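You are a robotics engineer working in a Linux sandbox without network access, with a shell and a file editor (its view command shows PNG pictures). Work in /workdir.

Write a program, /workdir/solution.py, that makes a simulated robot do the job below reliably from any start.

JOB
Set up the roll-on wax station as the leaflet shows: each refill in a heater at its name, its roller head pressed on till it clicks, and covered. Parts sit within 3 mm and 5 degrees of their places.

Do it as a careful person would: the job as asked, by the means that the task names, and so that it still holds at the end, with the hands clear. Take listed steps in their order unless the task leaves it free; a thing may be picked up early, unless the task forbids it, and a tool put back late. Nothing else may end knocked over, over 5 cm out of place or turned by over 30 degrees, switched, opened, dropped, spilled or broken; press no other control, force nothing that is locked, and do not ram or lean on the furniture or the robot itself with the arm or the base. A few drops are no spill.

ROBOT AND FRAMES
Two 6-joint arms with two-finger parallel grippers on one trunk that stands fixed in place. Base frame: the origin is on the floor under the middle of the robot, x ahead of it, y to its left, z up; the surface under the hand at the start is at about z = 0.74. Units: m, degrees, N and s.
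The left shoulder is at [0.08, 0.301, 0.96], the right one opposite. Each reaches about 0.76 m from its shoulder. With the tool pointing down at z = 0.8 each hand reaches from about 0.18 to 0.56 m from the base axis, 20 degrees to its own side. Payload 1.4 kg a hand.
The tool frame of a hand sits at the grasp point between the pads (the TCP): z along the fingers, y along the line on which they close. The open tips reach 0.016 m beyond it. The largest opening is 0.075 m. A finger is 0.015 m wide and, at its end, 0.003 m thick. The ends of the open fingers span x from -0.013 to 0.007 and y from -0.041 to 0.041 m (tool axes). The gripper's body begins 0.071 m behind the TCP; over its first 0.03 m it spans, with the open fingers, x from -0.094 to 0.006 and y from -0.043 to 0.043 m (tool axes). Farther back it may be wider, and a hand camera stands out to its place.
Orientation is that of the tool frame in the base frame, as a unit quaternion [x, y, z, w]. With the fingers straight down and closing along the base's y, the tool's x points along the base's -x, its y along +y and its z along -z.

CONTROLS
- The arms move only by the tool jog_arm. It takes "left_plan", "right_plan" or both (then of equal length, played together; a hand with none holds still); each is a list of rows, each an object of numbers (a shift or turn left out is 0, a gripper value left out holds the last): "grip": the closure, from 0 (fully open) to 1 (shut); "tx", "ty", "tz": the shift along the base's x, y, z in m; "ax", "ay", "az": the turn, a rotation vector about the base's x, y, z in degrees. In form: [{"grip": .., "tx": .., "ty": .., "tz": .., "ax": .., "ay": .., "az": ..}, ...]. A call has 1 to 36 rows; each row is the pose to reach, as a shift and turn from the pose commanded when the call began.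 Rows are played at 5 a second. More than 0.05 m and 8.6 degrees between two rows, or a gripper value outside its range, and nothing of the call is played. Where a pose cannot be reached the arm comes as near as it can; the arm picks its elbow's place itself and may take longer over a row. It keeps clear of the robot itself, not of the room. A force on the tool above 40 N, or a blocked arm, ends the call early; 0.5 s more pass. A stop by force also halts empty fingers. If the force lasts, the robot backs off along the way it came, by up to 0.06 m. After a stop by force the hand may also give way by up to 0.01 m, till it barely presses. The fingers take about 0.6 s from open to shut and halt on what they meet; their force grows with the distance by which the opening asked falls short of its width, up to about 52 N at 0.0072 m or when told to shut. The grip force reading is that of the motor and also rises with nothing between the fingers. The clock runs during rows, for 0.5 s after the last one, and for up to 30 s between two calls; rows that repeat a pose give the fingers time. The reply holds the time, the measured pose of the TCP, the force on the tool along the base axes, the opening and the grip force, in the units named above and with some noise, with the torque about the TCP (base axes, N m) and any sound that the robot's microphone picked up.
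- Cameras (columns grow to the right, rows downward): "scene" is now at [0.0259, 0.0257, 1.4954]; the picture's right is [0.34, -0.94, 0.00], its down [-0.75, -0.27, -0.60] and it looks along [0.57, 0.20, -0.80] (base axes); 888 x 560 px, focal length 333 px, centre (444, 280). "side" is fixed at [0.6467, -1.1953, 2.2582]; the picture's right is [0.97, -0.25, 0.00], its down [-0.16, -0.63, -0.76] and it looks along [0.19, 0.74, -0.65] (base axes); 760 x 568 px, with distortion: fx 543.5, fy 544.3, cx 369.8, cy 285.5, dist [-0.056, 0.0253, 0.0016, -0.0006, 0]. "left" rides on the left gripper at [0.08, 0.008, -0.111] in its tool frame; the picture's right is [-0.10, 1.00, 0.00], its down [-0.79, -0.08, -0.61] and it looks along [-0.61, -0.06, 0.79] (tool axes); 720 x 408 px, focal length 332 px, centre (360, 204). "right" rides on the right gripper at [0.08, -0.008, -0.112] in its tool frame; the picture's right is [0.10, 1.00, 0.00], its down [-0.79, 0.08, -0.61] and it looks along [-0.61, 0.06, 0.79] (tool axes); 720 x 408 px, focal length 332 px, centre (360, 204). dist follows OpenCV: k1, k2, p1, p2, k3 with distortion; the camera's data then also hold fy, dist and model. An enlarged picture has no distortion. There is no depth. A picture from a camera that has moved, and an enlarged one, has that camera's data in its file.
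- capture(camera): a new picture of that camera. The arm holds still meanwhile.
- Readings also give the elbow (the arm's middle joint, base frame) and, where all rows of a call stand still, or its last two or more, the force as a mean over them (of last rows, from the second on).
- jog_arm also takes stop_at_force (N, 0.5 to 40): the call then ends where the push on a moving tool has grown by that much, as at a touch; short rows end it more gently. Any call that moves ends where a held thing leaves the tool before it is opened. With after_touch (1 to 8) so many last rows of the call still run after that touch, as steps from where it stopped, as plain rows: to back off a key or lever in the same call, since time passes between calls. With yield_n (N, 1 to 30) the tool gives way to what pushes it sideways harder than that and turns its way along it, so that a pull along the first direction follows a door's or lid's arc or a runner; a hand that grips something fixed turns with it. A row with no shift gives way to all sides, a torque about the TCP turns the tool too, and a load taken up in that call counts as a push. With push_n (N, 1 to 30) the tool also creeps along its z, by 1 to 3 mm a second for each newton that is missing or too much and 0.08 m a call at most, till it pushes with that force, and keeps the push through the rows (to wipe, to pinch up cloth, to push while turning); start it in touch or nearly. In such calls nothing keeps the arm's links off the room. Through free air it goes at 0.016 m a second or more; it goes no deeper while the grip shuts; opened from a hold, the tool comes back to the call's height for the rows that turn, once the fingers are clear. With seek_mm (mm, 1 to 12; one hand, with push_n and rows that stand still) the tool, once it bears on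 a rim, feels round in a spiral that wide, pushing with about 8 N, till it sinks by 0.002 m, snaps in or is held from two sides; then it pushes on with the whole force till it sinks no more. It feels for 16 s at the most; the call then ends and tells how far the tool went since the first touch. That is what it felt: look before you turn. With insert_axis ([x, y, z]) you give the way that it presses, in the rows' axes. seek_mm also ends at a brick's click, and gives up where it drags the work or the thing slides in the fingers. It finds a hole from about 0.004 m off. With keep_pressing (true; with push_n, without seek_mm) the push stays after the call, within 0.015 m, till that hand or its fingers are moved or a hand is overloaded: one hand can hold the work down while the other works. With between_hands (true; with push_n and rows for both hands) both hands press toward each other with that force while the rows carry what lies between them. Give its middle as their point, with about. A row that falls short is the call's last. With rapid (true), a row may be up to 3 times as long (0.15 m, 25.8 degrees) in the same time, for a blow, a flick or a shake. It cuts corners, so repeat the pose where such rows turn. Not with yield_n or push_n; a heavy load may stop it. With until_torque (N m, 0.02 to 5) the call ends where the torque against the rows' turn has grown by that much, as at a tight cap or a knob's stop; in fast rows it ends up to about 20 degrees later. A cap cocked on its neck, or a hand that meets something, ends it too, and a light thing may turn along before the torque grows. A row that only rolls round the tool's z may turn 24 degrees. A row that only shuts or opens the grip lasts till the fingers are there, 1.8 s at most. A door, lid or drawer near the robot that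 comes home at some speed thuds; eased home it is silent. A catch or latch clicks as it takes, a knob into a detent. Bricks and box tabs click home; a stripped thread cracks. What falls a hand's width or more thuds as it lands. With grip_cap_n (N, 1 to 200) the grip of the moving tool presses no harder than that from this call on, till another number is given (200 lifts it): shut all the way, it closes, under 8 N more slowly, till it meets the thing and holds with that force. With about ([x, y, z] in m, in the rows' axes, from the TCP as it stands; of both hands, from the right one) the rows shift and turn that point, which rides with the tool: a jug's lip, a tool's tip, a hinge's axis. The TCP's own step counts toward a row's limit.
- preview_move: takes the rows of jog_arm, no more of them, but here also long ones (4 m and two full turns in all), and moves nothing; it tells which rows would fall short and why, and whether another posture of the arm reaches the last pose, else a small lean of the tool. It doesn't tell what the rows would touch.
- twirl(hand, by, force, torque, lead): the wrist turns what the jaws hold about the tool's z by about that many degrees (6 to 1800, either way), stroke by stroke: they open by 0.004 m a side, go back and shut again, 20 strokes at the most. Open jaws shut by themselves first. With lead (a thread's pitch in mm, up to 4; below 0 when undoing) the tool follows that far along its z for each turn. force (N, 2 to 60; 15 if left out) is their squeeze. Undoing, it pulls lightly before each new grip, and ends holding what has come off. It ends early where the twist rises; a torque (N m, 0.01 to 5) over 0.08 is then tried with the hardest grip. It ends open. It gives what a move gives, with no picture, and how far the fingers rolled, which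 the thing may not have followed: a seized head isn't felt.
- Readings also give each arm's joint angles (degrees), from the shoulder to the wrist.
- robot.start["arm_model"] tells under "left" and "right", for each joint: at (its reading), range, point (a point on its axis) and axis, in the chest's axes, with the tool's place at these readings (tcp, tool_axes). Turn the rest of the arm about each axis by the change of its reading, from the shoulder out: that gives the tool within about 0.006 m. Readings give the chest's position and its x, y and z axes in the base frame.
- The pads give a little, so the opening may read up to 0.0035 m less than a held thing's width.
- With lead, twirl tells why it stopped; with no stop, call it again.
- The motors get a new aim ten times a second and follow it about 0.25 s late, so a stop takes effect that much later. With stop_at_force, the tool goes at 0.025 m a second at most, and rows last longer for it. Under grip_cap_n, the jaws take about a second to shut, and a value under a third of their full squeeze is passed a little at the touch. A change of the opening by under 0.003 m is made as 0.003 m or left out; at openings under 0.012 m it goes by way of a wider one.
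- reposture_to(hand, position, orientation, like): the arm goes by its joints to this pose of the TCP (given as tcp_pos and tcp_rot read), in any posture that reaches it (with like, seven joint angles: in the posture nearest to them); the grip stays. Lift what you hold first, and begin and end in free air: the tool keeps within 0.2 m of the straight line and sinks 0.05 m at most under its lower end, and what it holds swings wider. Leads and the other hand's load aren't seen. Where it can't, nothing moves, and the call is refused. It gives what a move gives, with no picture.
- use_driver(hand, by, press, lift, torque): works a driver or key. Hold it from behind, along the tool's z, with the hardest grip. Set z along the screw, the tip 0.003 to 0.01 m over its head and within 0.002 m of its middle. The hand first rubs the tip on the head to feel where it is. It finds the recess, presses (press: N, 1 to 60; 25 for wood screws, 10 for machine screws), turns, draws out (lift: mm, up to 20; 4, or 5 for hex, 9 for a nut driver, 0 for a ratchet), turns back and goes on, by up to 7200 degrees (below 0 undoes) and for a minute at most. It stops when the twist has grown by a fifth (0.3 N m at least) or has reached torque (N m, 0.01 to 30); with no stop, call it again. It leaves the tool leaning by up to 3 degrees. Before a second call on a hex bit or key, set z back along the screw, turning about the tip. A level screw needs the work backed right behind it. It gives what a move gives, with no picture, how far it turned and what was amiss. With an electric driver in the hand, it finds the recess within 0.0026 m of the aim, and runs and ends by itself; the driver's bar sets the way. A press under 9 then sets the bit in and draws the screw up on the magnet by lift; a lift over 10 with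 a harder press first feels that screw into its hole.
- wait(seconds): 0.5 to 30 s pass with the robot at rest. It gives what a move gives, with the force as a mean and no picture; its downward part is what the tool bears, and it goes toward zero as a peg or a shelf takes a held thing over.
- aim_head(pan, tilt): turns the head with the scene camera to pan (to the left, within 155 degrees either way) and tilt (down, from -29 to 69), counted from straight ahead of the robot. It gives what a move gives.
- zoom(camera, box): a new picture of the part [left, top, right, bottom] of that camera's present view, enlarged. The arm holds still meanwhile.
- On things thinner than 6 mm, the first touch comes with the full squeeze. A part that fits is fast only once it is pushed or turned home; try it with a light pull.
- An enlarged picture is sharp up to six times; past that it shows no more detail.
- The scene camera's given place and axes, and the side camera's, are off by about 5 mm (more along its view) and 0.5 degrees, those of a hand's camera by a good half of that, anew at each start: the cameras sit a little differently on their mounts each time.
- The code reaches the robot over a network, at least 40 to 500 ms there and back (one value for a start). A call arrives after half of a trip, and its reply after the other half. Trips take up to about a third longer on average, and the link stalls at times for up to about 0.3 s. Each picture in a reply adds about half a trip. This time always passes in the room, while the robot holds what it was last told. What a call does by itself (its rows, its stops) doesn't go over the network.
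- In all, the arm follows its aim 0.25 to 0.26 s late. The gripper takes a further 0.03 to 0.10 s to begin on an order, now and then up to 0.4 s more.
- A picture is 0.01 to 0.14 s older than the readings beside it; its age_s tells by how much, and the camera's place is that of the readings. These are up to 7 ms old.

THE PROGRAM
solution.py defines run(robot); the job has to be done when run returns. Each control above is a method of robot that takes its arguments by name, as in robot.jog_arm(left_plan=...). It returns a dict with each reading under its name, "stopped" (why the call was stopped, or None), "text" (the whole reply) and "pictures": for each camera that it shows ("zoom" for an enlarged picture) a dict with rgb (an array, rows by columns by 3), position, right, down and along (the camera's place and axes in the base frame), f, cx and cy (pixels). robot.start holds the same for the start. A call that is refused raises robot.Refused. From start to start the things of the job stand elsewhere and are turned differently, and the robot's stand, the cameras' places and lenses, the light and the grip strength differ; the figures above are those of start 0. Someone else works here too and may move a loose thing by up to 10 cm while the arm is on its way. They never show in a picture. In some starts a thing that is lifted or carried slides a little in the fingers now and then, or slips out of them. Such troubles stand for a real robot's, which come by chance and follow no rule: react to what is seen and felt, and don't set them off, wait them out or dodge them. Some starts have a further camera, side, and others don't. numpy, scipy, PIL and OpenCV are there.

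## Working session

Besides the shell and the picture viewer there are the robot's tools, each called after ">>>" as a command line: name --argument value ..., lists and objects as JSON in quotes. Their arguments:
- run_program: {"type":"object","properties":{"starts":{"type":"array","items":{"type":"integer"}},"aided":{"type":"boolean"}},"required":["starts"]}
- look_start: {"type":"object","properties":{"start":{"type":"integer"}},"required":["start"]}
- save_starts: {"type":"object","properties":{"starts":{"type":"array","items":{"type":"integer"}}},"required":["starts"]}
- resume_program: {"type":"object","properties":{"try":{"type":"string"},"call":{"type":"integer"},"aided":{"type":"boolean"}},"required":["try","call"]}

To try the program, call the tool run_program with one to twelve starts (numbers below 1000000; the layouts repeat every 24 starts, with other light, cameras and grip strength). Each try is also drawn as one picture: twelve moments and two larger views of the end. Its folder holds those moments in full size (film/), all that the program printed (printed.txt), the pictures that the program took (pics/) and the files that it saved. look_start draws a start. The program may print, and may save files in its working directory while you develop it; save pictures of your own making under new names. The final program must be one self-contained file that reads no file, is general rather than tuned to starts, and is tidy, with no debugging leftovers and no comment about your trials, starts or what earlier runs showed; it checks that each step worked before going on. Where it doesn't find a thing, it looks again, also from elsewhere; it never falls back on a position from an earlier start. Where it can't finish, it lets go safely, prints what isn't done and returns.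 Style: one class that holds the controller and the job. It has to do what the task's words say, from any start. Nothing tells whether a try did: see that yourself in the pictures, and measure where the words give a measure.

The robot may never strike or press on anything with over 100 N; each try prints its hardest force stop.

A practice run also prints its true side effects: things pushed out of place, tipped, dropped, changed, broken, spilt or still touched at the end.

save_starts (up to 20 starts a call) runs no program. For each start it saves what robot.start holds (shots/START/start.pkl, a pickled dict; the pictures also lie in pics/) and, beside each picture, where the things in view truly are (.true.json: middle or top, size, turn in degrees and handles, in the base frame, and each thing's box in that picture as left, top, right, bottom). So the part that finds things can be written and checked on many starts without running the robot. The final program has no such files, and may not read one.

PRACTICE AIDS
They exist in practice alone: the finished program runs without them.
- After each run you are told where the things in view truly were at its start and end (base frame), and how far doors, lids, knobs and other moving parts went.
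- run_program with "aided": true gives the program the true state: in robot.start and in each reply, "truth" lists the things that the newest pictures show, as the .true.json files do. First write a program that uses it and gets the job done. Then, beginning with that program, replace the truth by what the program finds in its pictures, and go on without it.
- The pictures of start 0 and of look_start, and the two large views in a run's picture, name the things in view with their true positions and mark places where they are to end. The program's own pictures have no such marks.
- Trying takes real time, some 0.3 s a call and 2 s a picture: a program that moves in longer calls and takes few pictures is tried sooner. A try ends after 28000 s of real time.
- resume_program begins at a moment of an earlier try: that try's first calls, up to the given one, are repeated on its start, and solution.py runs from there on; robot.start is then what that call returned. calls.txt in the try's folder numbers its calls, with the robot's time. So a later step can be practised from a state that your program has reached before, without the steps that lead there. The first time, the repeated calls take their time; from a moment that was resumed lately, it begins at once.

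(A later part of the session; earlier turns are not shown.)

```bash
cd /workdir/src; cat e_seeing.py
```

```text
    # Seeing

    def photograph(self, arm, thing=None):
        """A picture from the hand's camera, enlarged around the thing if one is given."""
        if thing is None:
            data = self.robot.capture(camera=arm.name)["pictures"][arm.name]
        else:
            middle = apply(inv(self.where(arm.camera)) @ self.where(thing), thing.shape.middle[None])[0]
            half = arm.lens.size / 2 * np.clip((norm(thing.shape.half) + 0.03) / middle[2] * 2, 0.2, 1)
            centre = np.clip(project(arm.lens, middle), half, arm.lens.size - half)
            frame = np.r_[centre - half, centre + half].round().astype(int).tolist()
            data = self.robot.zoom(camera=arm.name, box=frame)["pictures"]["zoom"]
        self.take_reading(arm, camera_pose(data) @ inv(arm.mount))
        picture = make_picture(data)
        if len(arm.greys) < 3 and thing is None:
            lit = picture.tone[picture.tone[..., 0] > 4.6][::97]
            arm.greys.append(lit[norm(lit[:, 1:] - np.median(lit[:, 1:], 0), axis=1) < 0.1])
        picture.arm, picture.neutral = arm, np.median(np.vstack(arm.greys), 0)
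        picture.seen, picture.thorough = [], False
        return picture

    def sight_test(self, arm, thing, view):
        """A test of which points around a thing with this view are hidden neither by other things nor by the arms."""
        back, second = inv(self.where(arm.camera)), self.other(arm)
        blockers = [(finger_model(round(each.opening, 3)).screens, back @ self.where(each)) for each in self.arms]
        middle = apply(view, thing.shape.middle[None])[0]
        for other in self.things:
            if other is not thing and other.kind != "board" and not other.lost:
                place = back @ self.where(other)
                theirs = apply(place, other.shape.middle[None])[0]
                sight = np.clip(theirs @ middle / (middle @ middle), 0, 1) * middle
                if norm(theirs - sight) < norm(thing.shape.half) + norm(other.shape.half):
                    blockers.append((other.shape.hulls, place))
        centres, radii = self.balls(second, second.joints, second.opening)
        centres, radii = apply(back, centres[radii > 0]), radii[radii > 0]
        return lambda points: unblocked(points, blockers) & past_balls(points, centres, radii)

    def fit(self, picture, thing, slack=0, leeway=None):
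        """Matches the thing where it is expected, give or take the slack."""
        view, slopes = self.relative(thing, picture.arm.camera)
        if apply(view, thing.shape.corners)[:, 2].min() < 0.02:
            return None
        share = thing.shape.roughness * MM / thing.shape.half[:2].mean()
        sight = view[:3, 3] @ view[:3, :3] + thing.shape.middle
        noise = self.wobble(thing, thing, thing.shape.roughness, np.degrees(1.1 * share))
        noise[:3, :3] += np.outer(sight, sight) * share ** 2
        if thing.parent is picture.arm and not np.any(slack):
            noise += self.wobble(thing, thing.parent, 0.1, (0.1, 4, 0.1))
        doubt = slopes @ (self.covariance + slack) @ slopes.T + noise
        fit = match(picture, thing.shape, view, doubt if leeway is None else leeway, view, doubt,
                    self.sight_test(picture.arm, thing, view))
        if fit:
            fit.noise, fit.slack = noise, slack
        return fit

    def accept(self, picture, thing, fit):
        self.covariance += fit.slack
        self.absorb(thing, picture.arm.camera, fit.view, fit.doubt, fit.noise)
        picture.seen.append(thing)
        thing.lost = False

    def slack(self, thing, arm):
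        """How far a thing may have been nudged or may have slid in the fingers, and the arm's camera may be off."""
        camera = self.widened(arm.slots[REMAINDER], np.diag(2 * ARM_DOUBT[REMAINDER]) ** 2)
        if thing.parent in self.arms:
            return self.widened(thing.slots, self.wobble(thing, thing.parent, (7, 0.5, 7), (1, 12, 1)))
        if thing.parent:
            return camera + self.tipping(thing) + self.widened(thing.slots, self.wobble(thing, thing, 0.5, 0.7))
        nudge = ((4, 4, 0.5), (0.1, 0.1, 2)) if thing.kind in FITTINGS else (4, (4, 4, 6))
        return camera + self.widened(thing.slots, self.wobble(thing, None, *nudge))

    def track(self, picture):
        """Updates all known things from the picture, and marks those that are not where they were."""
        low = self.where(picture.arm.camera)[2, 3] < TABLE + 0.12
        for thing in sorted(self.things, key=lambda each: (each.parent is not picture.arm, -norm(each.shape.half))):
            large = thing.kind in FITTINGS
            fit = thing.kind != "leaflet" and not (large and low) and self.fit(picture, thing)
            if not fit or (fit.shown < 0.25 and (fit.support < 0.88 or fit.surprise > 3 or not thing.parent)):
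                continue
            if fit.shown > 0.3 + 0.1 * large and (fit.support < 0.88 or fit.surprise > 4):
                wider = self.fit(picture, thing, self.slack(thing, picture.arm))
                least = 0.82 if large or thing.parent is picture.arm else 0.72
                if wider and wider.support > max(least, fit.support + (0.06 if fit.surprise < 4.5 else -0.02)):
                    fit = wider
                elif thing.parent is picture.arm and fit.support < 0.72:
                    fit = self.regain(picture, thing, max(0.74, fit.support + 0.15)) or fit
            if fit.support > 0.72 and fit.surprise < 5:
                self.accept(picture, thing, fit)
            elif fit.shown > 0.5 and fit.support < 0.5:
                thing.lost = True
        return picture

    def regain(self, picture, part, support):
        """Matches a part that has slid far in the fingers, over all the ways in which they could still hold it."""
        before, slides, fits = part.local, np.arange(-60, 61, 12) * MM, []
        x, z, angle = np.reshape(np.meshgrid(slides, slides, radians(np.arange(-60, 61, 20))), (3, -1))
        places = PADS @ turn(1, angle) @ shift(x, 0, z) @ inv(PADS) @ before
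        beyond = abs((inv(places) @ PADS)[:, :3, 3] - part.shape.middle) - part.shape.half
        for place in places[beyond.max(1) < 0.008]:
            part.local = place
            fit = self.fit(picture, part, self.slack(part, picture.arm))
            if fit and fit.support > support and fit.shown > 0.4 and fit.surprise < 5:
                fits.append((place, fit))
        part.local, fit = max(fits, key=lambda each: each[1].merit, default=(before, None))
        self.note("regain", part.kind, "%.2f" % support, fit and "%.2f %.2f" % (fit.support, fit.shown), fit and offset(inv(picture.arm.camera.local @ fit.view) @ PADS, inv(before) @ PADS) * np.repeat([1000, 57], 3), self.truth_of(part))  #D
        return fit

    def identify(self, picture, thing, places, colour):
        """The best match for the thing among these places and their lookalikes. The thing is put there."""
        shape, before, camera, fits = thing.shape, thing.local, self.where(picture.arm.camera), []
        loose = ((40, 40, 0.3), (0.05, 0.05, 30)) if thing.kind in FITTINGS else ((30, 30, 6), (9, 9, 20))

        def attempt(place):
            self.put(thing, None, place)
            fit = self.fit(picture, thing, self.widened(thing.slots, self.wobble(thing, None, *loose)),
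                           self.wobble(thing, None, min(55 * norm(shape.half) + 1, 8), 3))
            if fit and fit.surprise < 5:
                covered, fit.start = silhouette(picture, shape, fit.view) > 0, place
                if colour[covered].sum() > 0.15 * covered.sum() * fit.shown:
                    fits.append(fit)

        for place in places:
            attempt(place)
        best = max(fits, key=lambda fit: fit.merit * (1 - 0.5 * leaning(shape, camera @ fit.view) ** 2), default=None)
        if best and shape.lookalikes:
            del fits[:]
            for lookalike in shape.lookalikes:
                attempt(camera @ best.view @ lookalike)
            axis = self.cover_axis if thing.kind == "cover" else 0.3 * UP
            best = max(fits + [best], key=lambda fit: fit.support + 0.1 * fit.start[:3, 2] @ axis)
        self.put(thing, None, best.start if best else before)
        return best

    def open_ground(self, picture, kind):
        """Marks the pixels where a thing of this kind may show: in the work area, and not behind something known."""
        camera = self.where(picture.arm.camera)
        pixels = np.moveaxis(np.mgrid[:picture.size[1]:4, :picture.size[0]:4][::-1], 0, -1)
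        rays = np.dstack([pixels - picture.centre, np.full(pixels.shape[:2], picture.focal)]) / picture.focal
        sights = rays @ camera[:3, :3].T
        ground = camera[:3, 3] + sights * (camera[2, 3] - TABLE - 0.03) / np.maximum(-sights[..., 2:], 0.01)
        steep = unit(sights)[..., 2] < -0.45
        free = steep & (abs(ground[..., :2] - [0.5, 0]) < [0.3, 0.7]).all(-1) | (kind in FITTINGS)
        fingers = [(finger_model(round(picture.arm.opening, 3)).screens, inv(picture.arm.camera.local))]
        free &= unblocked(rays.reshape(-1, 3) * 0.3, fingers).reshape(free.shape)
        picture.open = cv2.resize(free.astype("u1"), tuple(picture.size), interpolation=cv2.INTER_NEAREST) > 0
        for thing in self.things:
            beneath = thing.kind == "board" or (thing.kind == "dock" and KINDS[kind][2] and kind != "board")
            if not beneath and not thing.lost:
                picture.open &= silhouette(picture, thing.shape, inv(camera) @ self.where(thing)) == 0

    def missing(self, kind):
        return KINDS[kind][1] - sum(thing.kind == kind for thing in self.things)

    def new_thing(self, kind):
        thing = self.spare.pop() if self.spare else self.new_node(None, np.eye(4), spread(1, 1))
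        thing.kind, thing.shape, thing.lost, thing.penalty = kind, SHAPES[KINDS[kind][0]], False, np.zeros((2, 1))
        return thing

    def discover(self, picture, kinds):
        """Searches the picture for things of these kinds that are not yet known."""
        for kind in filter(self.missing, kinds):
            colour, tried = colour_map(picture, KINDS[kind][2]), np.zeros(picture.size[::-1], "u1")
            for _ in range(8):
                thing = self.new_thing(kind)
                self.open_ground(picture, kind)
                if kind in FITTINGS:
                    found = more = self.spot_fitting(picture, thing, colour, tried)
                else:
                    found, more = self.spot_part(picture, thing, colour, tried)
                if not found:
                    self.spare.append(thing)
                if not more or not self.missing(kind):
                    break

    def spot_fitting(self, picture, thing, colour, tried):
        camera = self.where(picture.arm.camera)
        for other in self.find(thing.kind):
            tried |= silhouette(picture, other.shape, inv(camera) @ self.where(other)) * (other is not thing)
        colour, bounds = colour * picture.open * (tried == 0), FITTINGS[thing.kind]
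        if thing.lost:
            (x, y), yaw = thing.local[:2, 3], np.degrees(untwist(thing.local)[5])
            bounds = Record(x=(x - 0.13, x + 0.13), y=(y - 0.13, y + 0.13), yaw=(yaw - 45, yaw + 45))
        places = scan(picture, camera, thing.shape, colour, bounds)
        return self.adopt(picture, thing, self.identify(picture, thing, places, colour))

    def spot_part(self, picture, thing, colour, tried):
        """Tries the likeliest patch of colour, then an enlarged picture of it. Tells: found, and worth going on."""
        arm, camera = picture.arm, self.where(picture.arm.camera)
        size = picture.focal * norm(thing.shape.half) / (camera[2, 3] - TABLE) * 0.8
        scale = max(1, size / 10)
        edges = norm(np.gradient(picture.tone[..., 0]), axis=0) > 0.03
        layers = [colour * picture.open, colour, edges & picture.open, picture.open & (tried == 0)]
        layers = cv2.resize(np.dstack(layers).astype("f4"), None, fx=1 / scale, fy=1 / scale,
                            interpolation=cv2.INTER_AREA)
        patch, _, busy, _ = cv2.split(cv2.GaussianBlur(layers, (0, 0), 0.4 * size / scale,
                                                       borderType=cv2.BORDER_CONSTANT))
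        around = cv2.GaussianBlur(layers[..., 1], (0, 0), 1.2 * size / scale)
        mass = layers[..., 3] * (patch - 0.4 * around) * np.minimum(busy / 0.15, 1)
        if mass.max() < 0.12:
            return False, False
        seed = (np.array(np.unravel_index(mass.argmax(), mass.shape)[::-1]) + 0.5) * scale
        cv2.circle(tried, seed.astype(int).tolist(), int(0.9 * size), 1, -1)
        colour = colour * picture.open
        fit = self.identify(picture, thing, self.places_under(picture, thing, colour, seed), colour)
        if not fit or fit.support < 0.7 or fit.shown < 0.55:
            return False, True
        shot = self.photograph(arm, thing)
        shot.thorough = picture.thorough
        return self.adopt(shot, thing, self.recognise(shot, thing, camera @ fit.view)), True

    def recognise(self, picture, thing, place):
        """The best match for a part that lies about at this place, in whatever way."""
        self.open_ground(picture, thing.kind)
        colour = colour_map(picture, KINDS[thing.kind][2]) * picture.open
        seed = project(picture, apply(inv(self.where(picture.arm.camera)) @ place, thing.shape.middle[None]))[0]
        return self.identify(picture, thing, [place] + self.places_under(picture, thing, colour, seed), colour)

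    def reconsider(self, picture, part):
        """Makes sure that a loose part does not fit the picture clearly better when it is taken to lie otherwise."""
        fit, rival = self.fit(picture, part), self.new_thing(part.kind)
        part.lost = True
        better = fit and self.recognise(picture, rival, part.local)
        self.note("reconsider", part.kind, fit and better and "%.2f/%.2f m%.0f > %.2f/%.2f m%.0f c%.2f dz%.2f" % (fit.support, fit.shown, fit.merit, better.support, better.shown, better.merit, better.contrast, fit.view[:3, 2] @ better.view[:3, 2]))  #D
        if (better and better.support > fit.support + 0.05 and better.merit > fit.merit and fit.support < 0.86
                and self.adopt(picture, rival, better)):
            self.forget(part)
            raise Setback(f"the {part.kind} lies otherwise than it seemed")
        part.lost = False
        self.spare.append(rival)

    def places_under(self, picture, thing, colour, seed):
        """Where a part under the seed pixel may lie: on the table, or on the dock if that is behind it."""
        camera, floors = self.where(picture.arm.camera), [TABLE + 0.004]
        for dock in self.find("dock"):
            covered = silhouette(picture, dock.shape, inv(camera) @ dock.local)
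            if covered[tuple(seed.clip(0, picture.size - 1).astype(int)[::-1])]:
                floors.append(TABLE + 2 * dock.shape.half[2])
        ways = np.concatenate([thing.shape.lying] + [LEANING] * picture.thorough)
        return [place for floor in floors for place in sweep(picture, camera, thing.shape, colour, seed, floor, ways)]

    def adopt(self, picture, thing, fit):
        """Takes a match for a thing if it is good enough and leaves the room of the others to them."""
        if not fit:
            return False
        middle = apply(self.where(picture.arm.camera) @ fit.view, thing.shape.middle[None])[None]
        others = [(self.where(other) @ frame, half) for other in self.things for frame, half in other.shape.boxes
                  if (other.kind == "board") == (thing.kind == "board") and not other.lost]
        least = look_up(PROOF, thing.kind)
        self.note("adopt?", thing.kind, np.round(middle[0, 0] * 100), "%.2f %.2f c%.2f up%.1f m%.0f" % (fit.support, fit.shown, fit.contrast, thing.local[2, 2], fit.merit))  #D
        if (fit.support < least.support - 0.07 * thing.lost or fit.shown < least.shown - 0.4 * thing.lost
                or fit.contrast < least.contrast or fit.merit < least.merit or (gaps_to(others, middle) < 0.005).any()):
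            return False
        if thing not in self.things:
            self.things.append(thing)
        if thing.kind == "cover":
            self.cover_axis = UP
        self.accept(picture, thing, fit)
        return True

    def forget(self, thing):
        self.things.remove(thing)
        self.spare.append(thing)
        if thing.kind == "cover":
            self.cover_axis = thing.local[:3, 2]

    def find(self, kind):
        return [thing for thing in self.things if thing.kind == kind]

    def look(self, arm, kinds, thorough=False):
        """Follows the known things in a new picture, drops those that have gone, and looks for these kinds.

        A thorough look also finds parts that lean on something.
        """
        picture = self.track(self.photograph(arm))
        picture.thorough = thorough
        for thing in list(self.things):
            if thing.lost and thing.parent is None and thing.kind != "dock":
                self.forget(thing)
        self.discover(picture, kinds)

    def calibrate_mount(self, arm):
        """Finds where the camera sits on the hand, from the fingertips in its first picture."""
        fingers = self.new_node(arm, np.eye(4), spread(0.6, 0.05), shape=finger_model(round(arm.opening, 3)))
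        view, slopes = self.relative(fingers, arm.camera)
        doubt = slopes @ self.covariance @ slopes.T + spread(0.1, 0.01)
        data = self.robot.start["pictures"][arm.name]
        fit = match(make_picture(data), fingers.shape, view, doubt, view, doubt, lambda points: True)
        if fit and fit.support > 0.8:
            self.absorb(fingers, arm.camera, fit.view, fit.doubt, spread(0.1, 0.01))

    def dock_views(self, arm, point):
        """Pictures of the place where the dock is looked for, each from somewhere else."""
        earlier = []
        self.park(self.other(arm))
        for step in ((-3, 0), (0, 0), (3, 0), (0, -8), (0, 8), (-3, 0), (0, -16), (0, 16), (0, 0)):
            if self.aim(arm, np.r_[point[:2] + np.array(step) / 100, TABLE], 0.45, earlier):
                yield self.photograph(arm)
        raise Setback("the dock is not to be seen")

    def meet_dock(self, arm):
        """Looks for the dock afresh. Both arms' first sight of it sets their readings right."""
        known = self.find("dock")
        for picture in self.dock_views(arm, known[0].local[:2, 3] if known else np.array([0.5, 0])):
            others, self.things = self.things, []
            self.discover(picture, ["dock"])
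            found, self.things = self.things, others + self.things
            if found:
                if known:
                    self.assume(found[0], known[0], np.eye(4), spread(0.05, 0.02))
                    self.forget(found[0])
                return self.track(picture)

    def follow_dock(self, dock):
        """Finds a dock that has been moved, with all that stands in it."""
        before, riders = dock.local, sum(self.stacks, [])
        for picture in self.dock_views(self.arms[int(before[1, 3] < 0)], before[:2, 3]):
            for thing in riders + [dock]:
                thing.lost = True
            self.open_ground(picture, "dock")
            for thing in riders:
                thing.lost = False
            if self.spot_fitting(picture, dock, colour_map(picture, None), np.zeros(picture.size[::-1], "u1")):
                return self.track(picture)
            self.put(dock, None, before)
            self.loosen(dock, self.wobble(dock, None, 3, (0.1, 0.1, 1)))

    def survey(self):
        """Looks over the table until everything is found."""
        for arm in self.arms:
            self.calibrate_mount(arm)
            self.park(arm)
        for arm in self.arms:
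            self.discover(self.meet_dock(arm), FITTINGS)
            earlier = []
            if self.missing("leaflet") and self.aim(arm, (0.76, self.find("dock")[0].local[1, 3], 0.82), 0.62, earlier):
                self.look(arm, FITTINGS)
            for point, reach in (((0.5, 0.3 * arm.side, TABLE), 0.42), ((0.42, 0.3 * arm.side, TABLE), 0.36)):
                if self.aim(arm, point, reach, earlier):
                    self.look(arm, KINDS)
            self.park(arm)
        self.search([kind for kind in KINDS if kind != "leaflet"])

    def search(self, kinds, near=None):
        """Looks from ever new places until these things are found, first around a point if one is given."""
        points = [(0.4, 0.2), (0.58, 0.3), (0.4, 0.42), (0.55, 0.12), (0.4, -0.2), (0.55, -0.35), (0.38, -0.42),
                  (0.38, 0), (0.62, -0.1), (0.6, 0.48), (0.45, -0.55)]
        if near is None:
            family = [self.where(thing)[:2, 3] for thing in self.things if thing.parent is None
                      and any(self.missing(kind) and kind.split()[-1] in thing.kind for kind in kinds)]
            near = np.mean(family or [(0.5, 0)], 0)
        earlier, self.searching = [], True
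        for point in [near[:2]] * 3 + sorted(points, key=lambda point: norm(point - near[:2])) * 2:
            if not any(map(self.missing, kinds)):
                break
            arm = self.arms[int(point[1] < -0.02)]
            self.park(self.other(arm))
            if any(self.aim(arm, (*point, TABLE + 0.03), reach, earlier, 20) for reach in (0.34, 0.42)):
                self.look(arm, KINDS, thorough=len(earlier) > 1)
        self.searching = False
```

```bash
cd /workdir/src; cat f_motion.py g_plan.py
```

```text
    # Moving

    def call(self, control, **arguments):
        """Uses a control and takes in its readings."""
        try:
            reply = getattr(self.robot, control)(**arguments)
        except self.robot.Refused as refusal:
            raise Setback(f"the robot refused: {refusal}") from refusal
        self.clicked |= any(sound in str(reply.get("heard")) for sound in ("snap", "click"))
        for arm in self.arms:
            if f"{arm.name}_tcp_pos" in reply:
                self.take_reading(arm, self.read_tool(arm.name, reply))
                arm.opening, arm.angles = reply[f"{arm.name}_gripper_width"], reply[f"{arm.name}_joint angles"]
        return reply

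    @staticmethod
    def read_tool(hand, reply):
        return pose(Rotation.from_quat(reply[f"{hand}_tcp_rot"]).as_matrix(), reply[f"{hand}_tcp_pos"])

    def take_reading(self, arm, tool):
        joints = inverse(inv(arm.base) @ tool)[0]
        kept = np.exp(-abs(joints - arm.joints).max() / radians(15))
        slots = arm.slots[REMAINDER]
        arm.error[REMAINDER] *= kept
        self.covariance[slots] *= kept
        self.covariance[:, slots] *= kept
        self.covariance[slots, slots] += (1 - kept ** 2) * ARM_DOUBT[REMAINDER] ** 2
        arm.joints = joints

    def solve(self, arm, tool):
        """The readings at which the true tool has that pose, and their distance from the limits."""
        joints, margin = inverse(inv(arm.base @ twist(arm.error[-6:])) @ tool)
        joints = joints - deviation(joints, 0, arm.error)
        return joints, np.minimum(margin, np.minimum(joints - LOWEST, HIGHEST - joints).min(-1))

    def play(self, arm, commands, opening=None, **options):
        """Plays joint commands as rows, with more rows where the steps would be too long; then sets the opening."""
        path = np.vstack([arm.command, commands])
        while True:
            steps = offset(forward(path[1:]), forward(path[:-1]))
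            long = np.flatnonzero((norm(steps[:, :3], axis=1) > 0.048) | (norm(steps[:, 3:], axis=1) > radians(8.3)))
            if not len(long):
                break
            path = np.insert(path, long + 1, (path[long] + path[long + 1]) / 2, 0)
        for first in range(1, len(path), 35):
            batch = path[first:first + 35]
            rows = [dict(zip(("tx", "ty", "tz", "ax", "ay", "az"), np.r_[row[:3], np.degrees(row[3:])].tolist()))
                    for row in offset(forward(batch), forward(arm.command))]
            if opening is not None and first + 35 >= len(path):
                rows.append(dict(rows[-1], grip=float(np.clip(1 - opening / OPENING, 0, 1))))
            reply = self.call("jog_arm", **{f"{arm.name}_plan": rows}, **options)
            self.played(arm, path[first - 1:first + 35], reply)  #D
            arm.command = batch[-1]
            for each in self.arms if reply["stopped"] else ():
                each.command = each.joints.copy()
            arm.adrift |= bool(reply["stopped"]) or "out of reach" in reply["text"]
            if arm.load and ("left the tool" in (reply["stopped"] or "") or arm.opening < arm.held_width - 0.006):
                part = self.unload(arm)
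                part.lost = True
                raise Setback(f"the {part.kind} has slipped from the fingers")
            if reply["stopped"]:
                raise Setback(f"the {arm.name} arm was {reply['stopped']}")
        return reply

    def anchor(self, arm):
        """Sends an arm that was stopped to where it is, so that its commanded pose is known again."""
        if arm.adrift:
            self.play(self.other(arm), [self.other(arm).joints])
            joints, tool = arm.joints, arm.base @ forward(arm.joints)
            reply = self.call("reposture_to", hand=arm.name, position=tool[:3, 3].tolist(), like=list(arm.angles),
                              orientation=Rotation.from_matrix(tool[:3, :3]).as_quat().tolist())
            self.note("anchored", np.degrees(arm.joints - joints), reply["text"][:60])  #D
            arm.adrift = bool(reply["stopped"])
            arm.command = (arm.joints if arm.adrift else joints).copy()

    def unload(self, arm):
        """Takes what the hand held to stay where it is."""
        part, arm.load = arm.load, None
        self.detach(part)
        return part

    def detach(self, part):
        self.put(part, None, self.where(part))
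        self.loosen(part, self.wobble(part, None, 3, 3))

    def follow(self, arm, path, start=None, **options):
        """Leads the joints along a path, each with the head start that its friction takes."""
        lead, commands = np.clip((arm.command - arm.joints) / FRICTION, -1, 1), []
        last = arm.joints if start is None else start
        for joints in path:
            lead = np.clip(lead + (joints - last) / radians(0.1), -1, 1)
            commands.append(joints + lead * FRICTION)
            last = joints
        return self.play(arm, commands, **options)

    def balls(self, arm, joints, opening):
        """Centres and radii of balls that cover the arm and its hand."""
        links = frames(joints + deviation(joints, 0, arm.error))
        base, hand = arm.base @ twist(arm.error[-6:]), hand_balls(round(opening, 3))
        centres, radii = arm_balls(links)
        return apply(base, np.concatenate([apply(links[-1], hand[:, :3]), centres], -2)), np.r_[hand[:, 3], radii]

    def floors(self):
        """The table and the boards, as boxes: (pose of the middle, half the size)."""
        return [TABLE_TOP] + [(board.local @ frame, half) for board in self.find("board")
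                              for frame, half in board.shape.boxes]

    def obstacles(self, without=()):
        """Everything else to keep clear of, as boxes."""
        boxes = ROOM + [UNSEEN_PARTS] * self.searching + [UNSEEN_LEAFLET] * self.missing("leaflet")
        for thing in self.things:
            if thing not in without and thing.parent not in self.arms and thing.kind != "board":
                place = self.where(thing)
                boxes = boxes + [(place @ frame, half) for frame, half in thing.shape.boxes]
        return boxes

    def clearance(self, arm, joints, opening, boxes, planned=False):
        """For each of these postures, now or as planned for later, the gaps to the floors, the arms and each box."""
        centres, radii = self.balls(arm, joints, opening)
        floors = self.floors()
        gaps = gaps_to(floors + boxes, centres, radii)
        if arm.load and not planned:
            skins = apply(self.true_tool(arm, joints) @ arm.load.local, arm.load.shape.skin)
            gaps = np.minimum(gaps, gaps_to(floors + boxes, skins))
        camera = centres[:, len(hand_balls(0)) - 1, None]
        own = (norm(camera - centres[:, -12:-3], axis=-1) - radii[-12:-3]).min(1) - 0.02
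        other = self.other(arm)
        theirs, their_radii = self.balls(other, other.rest if planned else other.joints, other.opening)
        near = norm(centres[:, radii > 0.012, None] - theirs[their_radii > 0.012], axis=-1)
        near = (near - their_radii[their_radii > 0.012]).min((1, 2)) - 0.08
        return np.c_[gaps[:, :len(floors)].min(1), own, near, gaps[:, len(floors):]]

    def route(self, arm, goal):
        """A free path of the joints to the goal, raised at its ends where need be, or None."""
        boxes, ends = self.obstacles(), np.array([arm.joints, goal])
        gaps = self.clearance(arm, ends, arm.opening, boxes)
        lifted = ends
        for height in (0.02, 0.04, 0.06):
            joints, margin = inverse(shift(0, 0, height) @ forward(ends))
            lifted = np.where(margin[:, None] > 0, joints, lifted)
        raised = [ends, lifted] + [lifted + radians([0, -back, fold, 0, 0, 0])
                                   for back, fold in ((7, 0), (16, 0), (28, 5), (42, 20))]
        best, least = None, 0.02
        for first, second in sorted(np.ndindex(6, 6), key=sum):
            corners = np.array([ends[0], raised[min(first, 1)][0], raised[first][0], raised[second][1],
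                                raised[min(second, 1)][1], goal]).clip(LOWEST + 0.01, HIGHEST - 0.01)
            path = np.concatenate([np.linspace(a, b, 12) for a, b in zip(corners, corners[1:])])
            steps = offset(forward(path[1:]), forward(path[:-1]))
            way = np.r_[0, np.cumsum(np.maximum(norm(steps[:, :3], axis=1), norm(steps[:, 3:], axis=1) * 0.3))]
            share = np.linspace(0, 1, int(way[-1] / 0.03) + 3)[1:]
            share = way[-1] * share - min(way[-1], 0.3) * 0.11 * np.sin(2 * np.pi * share)
            path = np.transpose([np.interp(share, way, column) for column in path.T])
            needed = np.minimum(gaps[0] + 0.1 * share[:, None], gaps[1] + 0.1 * (way[-1] - share[:, None]))
            found = self.clearance(arm, path, arm.opening, boxes)
            short = (np.minimum(needed, 0.03) - 0.005 - found).max()
            if short <= 0:
                return path
            if short < least and (found > np.minimum(gaps.min(0), 0.006) - 2 * MM).all():
                best, least = path, short
        return best

    def travel(self, arm, goal, **options):
        path = self.route(arm, goal)
        if path is None:
            raise Setback(f"the {arm.name} arm finds no free way")
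        self.follow(arm, path, **options)

    def park(self, arm):
        if abs(arm.joints - arm.rest).max() > radians(6):
            self.travel(arm, arm.rest)

    def aim(self, arm, point, reach, earlier, slant=0):
        """Takes the hand's camera to a free place above the point, away from the earlier ones, and adds it to them."""
        around, steep, spin = np.reshape(np.meshgrid(radians(np.arange(0, 360, 20)), radians([12, 24, 36, 48, 58]),
                                                     radians(np.arange(0, 360, 20))), (3, -1))
        cameras = (pose(place=point) @ turn(2, around) @ turn(1, steep) @ shift(0, 0, reach) @ DOWN @ turn(2, spin)
                   @ turn(0, radians(-18)))
        joints, margin = self.solve(arm, cameras @ inv(arm.camera.local))
        cost = abs(steep - radians(slant)) + 0.25 * abs(joints - arm.joints).max(1) + 0.2 * abs(joints[:, 4:]).sum(1)
        for place in earlier:
            cost += 1.5 * np.exp(-(norm(cameras[:, :3, 3] - place, axis=1) / (0.45 * reach)) ** 2)
        usable = np.flatnonzero(margin > radians(4))
        if len(usable):
            usable = usable[self.clearance(arm, joints[usable], arm.opening, self.obstacles()).min(1) > 0.035]
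        for choice in usable[np.argsort(cost[usable])][:8]:
            path = self.route(arm, joints[choice])
            if path is not None:
                self.follow(arm, path, opening=None if arm.load else 0.004)
                earlier.append(self.where(arm.camera)[:3, 3])
                return True
        return False

    def glide(self, arm, tools, step=0.012, **options):
        """Moves the true tool in straight lines through these poses."""
        path, last = [], self.true_tool(arm, arm.joints)
        for tool in tools:
            motion = offset(tool, last)
            count = int(max(norm(motion[:3]), norm(motion[3:]) * 0.2) / step) + 1
            path.append(between(last, tool, np.arange(1, count + 1) / count))
            last = tool
        joints, margin = self.solve(arm, np.concatenate(path))
        if margin.min() < radians(-4):
            raise Setback(f"the {arm.name} arm does not reach")
        return self.follow(arm, joints, **options)

    def lift(self, arm, height):
        """Raises the tool straight up as far as the arm reaches, and the rest of that height from the shoulder."""
        tools = shift(0, 0, np.linspace(0, height, 9)[1:]) @ self.where(arm)
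        reached = np.cumprod(self.solve(arm, tools)[1] > 0.01).sum()
        if reached:
            self.glide(arm, [tools[reached - 1]])
        if reached < 6:
            self.follow(arm, arm.joints - np.outer(np.arange(1, 9 - reached) * height / 4, np.eye(6)[1]))

    def lift_clear(self, arm):
        """Raises what the hand holds until it is free of all that it stood in."""
        heights = np.arange(0.05, 0.14, 0.02)
        skins = apply(shift(0, 0, heights) @ self.where(arm.load), arm.load.shape.skin)
        self.lift(arm, heights[np.argmax(gaps_to(self.obstacles(), skins).min(1).clip(None, 0.008))])

    def settle(self, arm, tool, tolerance, point=(0, 0, 0), tries=4):
        """Works off what friction has left of the way, till the point of the tool is within the tolerance."""
        for _ in range(tries):
            miss = apply(tool, np.array([point])) - apply(self.where(arm), np.array([point]))
            if (abs(miss) < np.array(tolerance) * MM).all():
                break
            wanted, margin = self.solve(arm, tool)
            error, lag = wanted - arm.joints, arm.command - arm.joints
            if margin < radians(-4) or norm(miss) > 0.025:
                raise Setback(f"the {arm.name} arm does not reach")
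            push = np.where(error * lag > 0, np.maximum(abs(lag), FRICTION), FRICTION)
            self.play(arm, [np.where(abs(error) > radians(0.12), wanted + np.sign(error) * push, arm.command)])

    def grip(self, arm, opening, squeeze=200):
        return self.play(arm, [arm.command], opening=opening, grip_cap_n=squeeze)

    # Planning

    def strain(self, arm, tools, opening, boxes, lenient=False):
        """How awkward each of these tool poses is for want of reach or room; infinite where it cannot be taken."""
        joints, margin = self.solve(arm, tools)
        least_margin, least_gap = (radians(-4), -4 * MM) if lenient else (radians(1.5), 0)
        cost = np.full(len(tools), np.inf)
        lowest = (apply(tools, hand_balls(0)[:, :3])[..., 2] - hand_balls(0)[:, 3]).min(1)
        possible = np.flatnonzero((margin > least_margin) & (lowest > TABLE - 2 * MM))
        for first in range(0, len(possible), 200):
            some = possible[first:first + 200]
            gaps = self.clearance(arm, joints[some], opening, boxes, planned=True)
            gap, reach = gaps[:, 1:].min(1), np.degrees(margin[some])
            value = 0.1 * joints[some, 4] ** 2
            for left, wanted, weight in ((reach, 15, 1), (reach, 5, 4), (gap, 0.02, 1), (gap, 0.006, 4)):
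                value += weight * np.maximum(1 - left / wanted, 0) ** 2
            cost[some] = np.where((gap > least_gap) & (gaps[:, 0] > -2 * MM), value, np.inf)
        return cost

    def rate(self, arm, kind, places, boxes, lift=0.05, spare=0.014):
        """The cost of each grasp of such a part at each of these places, with the fingers opened by the spare."""
        holds = grasps(kind)
        tools = places[:, None] @ holds.tools
        cost = np.full(tools.shape[:2], np.inf)
        usable = (tools[..., 2, 2] < 0.3) & (abs(tools[..., 2, 1]) < 0.4)
        usable[usable] = self.solve(arm, shift(0, 0, lift) @ tools[usable])[1] > radians(2)
        for width in np.unique(holds.widths):
            some = usable & (holds.widths == width)
            cost[some] = self.strain(arm, tools[some], min(width + spare, OPENING), boxes)
        return cost + 0.4 * np.arccos(-tools[..., 2, 2].clip(-1, 1)) ** 2 + 2 * abs(tools[..., 2, 1])

    def table_grasps(self, part, places):
        """For both arms, the cost of each grasp of the part at each of these places on the table."""
        return np.array([self.rate(arm, part.kind, places, self.obstacles([part])) for arm in self.arms])

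    def free_spots(self, part):
        """Level places amid the boards and the dock where the part can be set down."""
        others = [thing for thing in self.things if thing is not part and thing.parent is None]
        grid = np.stack(np.meshgrid(np.arange(0.3, 0.6, 0.01), np.arange(-0.5, 0.5, 0.01), [TABLE]), -1).reshape(-1, 3)
        ground = np.vstack([apply(thing.local, thing.shape.corners) for thing in others
                            if thing.kind in ("board", "dock")])
        outline, radius = hull(ground[:, :2]), norm(part.shape.half[:2])
        level = (grid[:, :2] @ outline[:, :2].T + outline[:, 2]).max(1) < -0.01
        for board in self.find("board"):
            beyond = (abs(apply(inv(board.local), grid)) - board.shape.half)[:, :2].max(1)
            level &= (abs(beyond) > radius + 0.006) & ((beyond > 0) | (grid[:, 0] < board.local[0, 3] - 0.005))
            grid[beyond < 0, 2] += 2 * board.shape.half[2]
        boxes = [(thing.local @ frame, half) for thing in others if thing.kind != "board"
                 for frame, half in thing.shape.boxes]
        grid = grid[level]
        room = gaps_to(boxes, grid[:, None] + 0.01 * UP).min(1)
        merit = np.where(room > radius + 0.02, np.minimum(room, 0.11) - 0.1 * abs(grid[:, 1]), -1)
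        spots = []
        while len(spots) < 7 and merit.max(initial=-1) > -1:
            spots.append(grid[merit.argmax()])
            merit[norm(grid - spots[-1], axis=1) < 0.08] = -1
        return spots

    def stagings(self, part):
        """Poses in which the part can be let go on the table, and the index of the pose in which each ends."""
        shape, leans = part.shape, [np.eye(4)]
        if shape.half[2] < shape.half[0]:
            leans += [turn(axis, radians(lean)) for axis in range(1 + bool(part.parent)) for lean in (-28, -14, 14, 28)]
        ways = [(turn(2, yaw) @ lean, -count) for yaw in radians(np.arange(0, 180, 30))
                for count, lean in enumerate(leans)]
        ways += [(turn(2, yaw) @ turn(0, radians(108 if "head" in part.kind else 90)), 0)
                 for yaw in radians(np.arange(0, 360, 45))]
        places = [pose(place=spot) @ shift(0, 0, -apply(way, shape.corners - shape.middle)[:, 2].min()) @ way
                  @ pose(place=-shape.middle) for spot in self.free_spots(part) for way, _ in ways]
        return np.reshape(places, (-1, 4, 4)), np.arange(len(places)) + np.resize([end for _, end in ways], len(places))

    def first_grasps(self, part):
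        """For both arms, the cost of each grasp of the part where it is now."""
        if part.parent is None:
            sunk = -gaps_to(self.floors(), apply(part.local, part.shape.corners)[None]).min()
            return self.table_grasps(part, shift(0, 0, [max(sunk, 0)]) @ part.local)[:, 0] + part.penalty
        apart = grasp_distances(part.kind, inv(part.local))
        return np.array([np.where((apart == apart.min()) & (arm is part.parent), 0, np.inf) for arm in self.arms])

    def last_grasps(self, seat, more_boxes=()):
        """For both arms, the cost of each grasp with which a part is led in by the best corner and let go."""
        how, home, holds = seat.how, self.where(seat.parent) @ seat.local, grasps(seat.kind)
        ways = home @ np.array([entry(seat.parent.kind, corner).poses[::7] for corner in CORNERS])
        loose = [part for part in self.find(seat.kind) if not part.parent]
        around, every = (self.obstacles(loose + touched) + list(more_boxes) for touched in ([seat.parent], []))
        costs = []
        for arm in self.arms:
            leading = self.rate(arm, seat.kind, ways.reshape(-1, 4, 4), around, 0, 0).reshape(*ways.shape[:2], -1)
            ending = self.rate(arm, seat.kind, home @ shift(0, 0, [how.drop * MM]), every,
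                               (how.depth - how.drop + 25) * MM)
            costs.append((leading.max(1).min(0) + ending[0]) / 2)
        tilt = np.arccos(-holds.tools[:, 2, 2].clip(-1, 1))
        costs += 1.2 * tilt ** 2 + 10 * np.maximum(tilt - 1.35, 0) + 2.5 * np.maximum(holds.tools[:, 2, 0], 0) ** 3
        return costs + 0.2 * (holds.widths > holds.widths.min())

    def plan(self, parts, seat):
        """The best next step that brings one of the parts to the seat: straight there, or by way of the table."""
        holds, goal = grasps(seat.kind), self.where(seat.parent) @ seat.local
        finish = self.last_grasps(seat) + seat.penalty
        starts = [self.first_grasps(part) for part in parts]
        direct = finish[:, None] + sum(2 * arm.misses for arm in self.arms if arm.load)
        steps = [self.cheapest(part, start, direct, goal[None], True) for part, start in zip(parts, starts)]
        detour = 1.5 + 0.7 * seat.detours
        for part, start in zip(parts, starts):
            if min(step.cost for step in steps) < 1.5 + detour + 2 * (len(steps) > len(parts)):
                break
            places, ends = self.stagings(part)
            if len(places):
                tables, onward = self.table_grasps(part, places), finish
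                for _ in range(3):
                    rest = (tables + np.minimum(onward, onward[:, holds.twins])[:, None]).min((0, 2))[ends]
                    rest = rest.clip(None, 40 if part.parent else np.inf)
                    putting = tables + rest[:, None] + detour
                    onward = np.minimum(finish, putting.min(1))
                steps.append(self.cheapest(part, start, putting, places, False))
        step = min(steps, key=lambda each: each.cost)
        if not np.isfinite(step.cost):
            raise Setback(f"no grasp brings the {seat.kind} to its place")
        return step

    def cheapest(self, part, starts, ends, places, final):
        holds = grasps(part.kind)
        total = starts[:, None] + np.array([ends, ends[..., holds.twins]])
        twin, hand, place, grasp = np.unravel_index(total.argmin(), total.shape)
        return Record(part=part, arm=self.arms[hand], cost=total.min(), grasp=holds.tools[grasp],
                      width=holds.widths[grasp], flip=turn(2, np.pi * twin), place=places[place], final=final)
```

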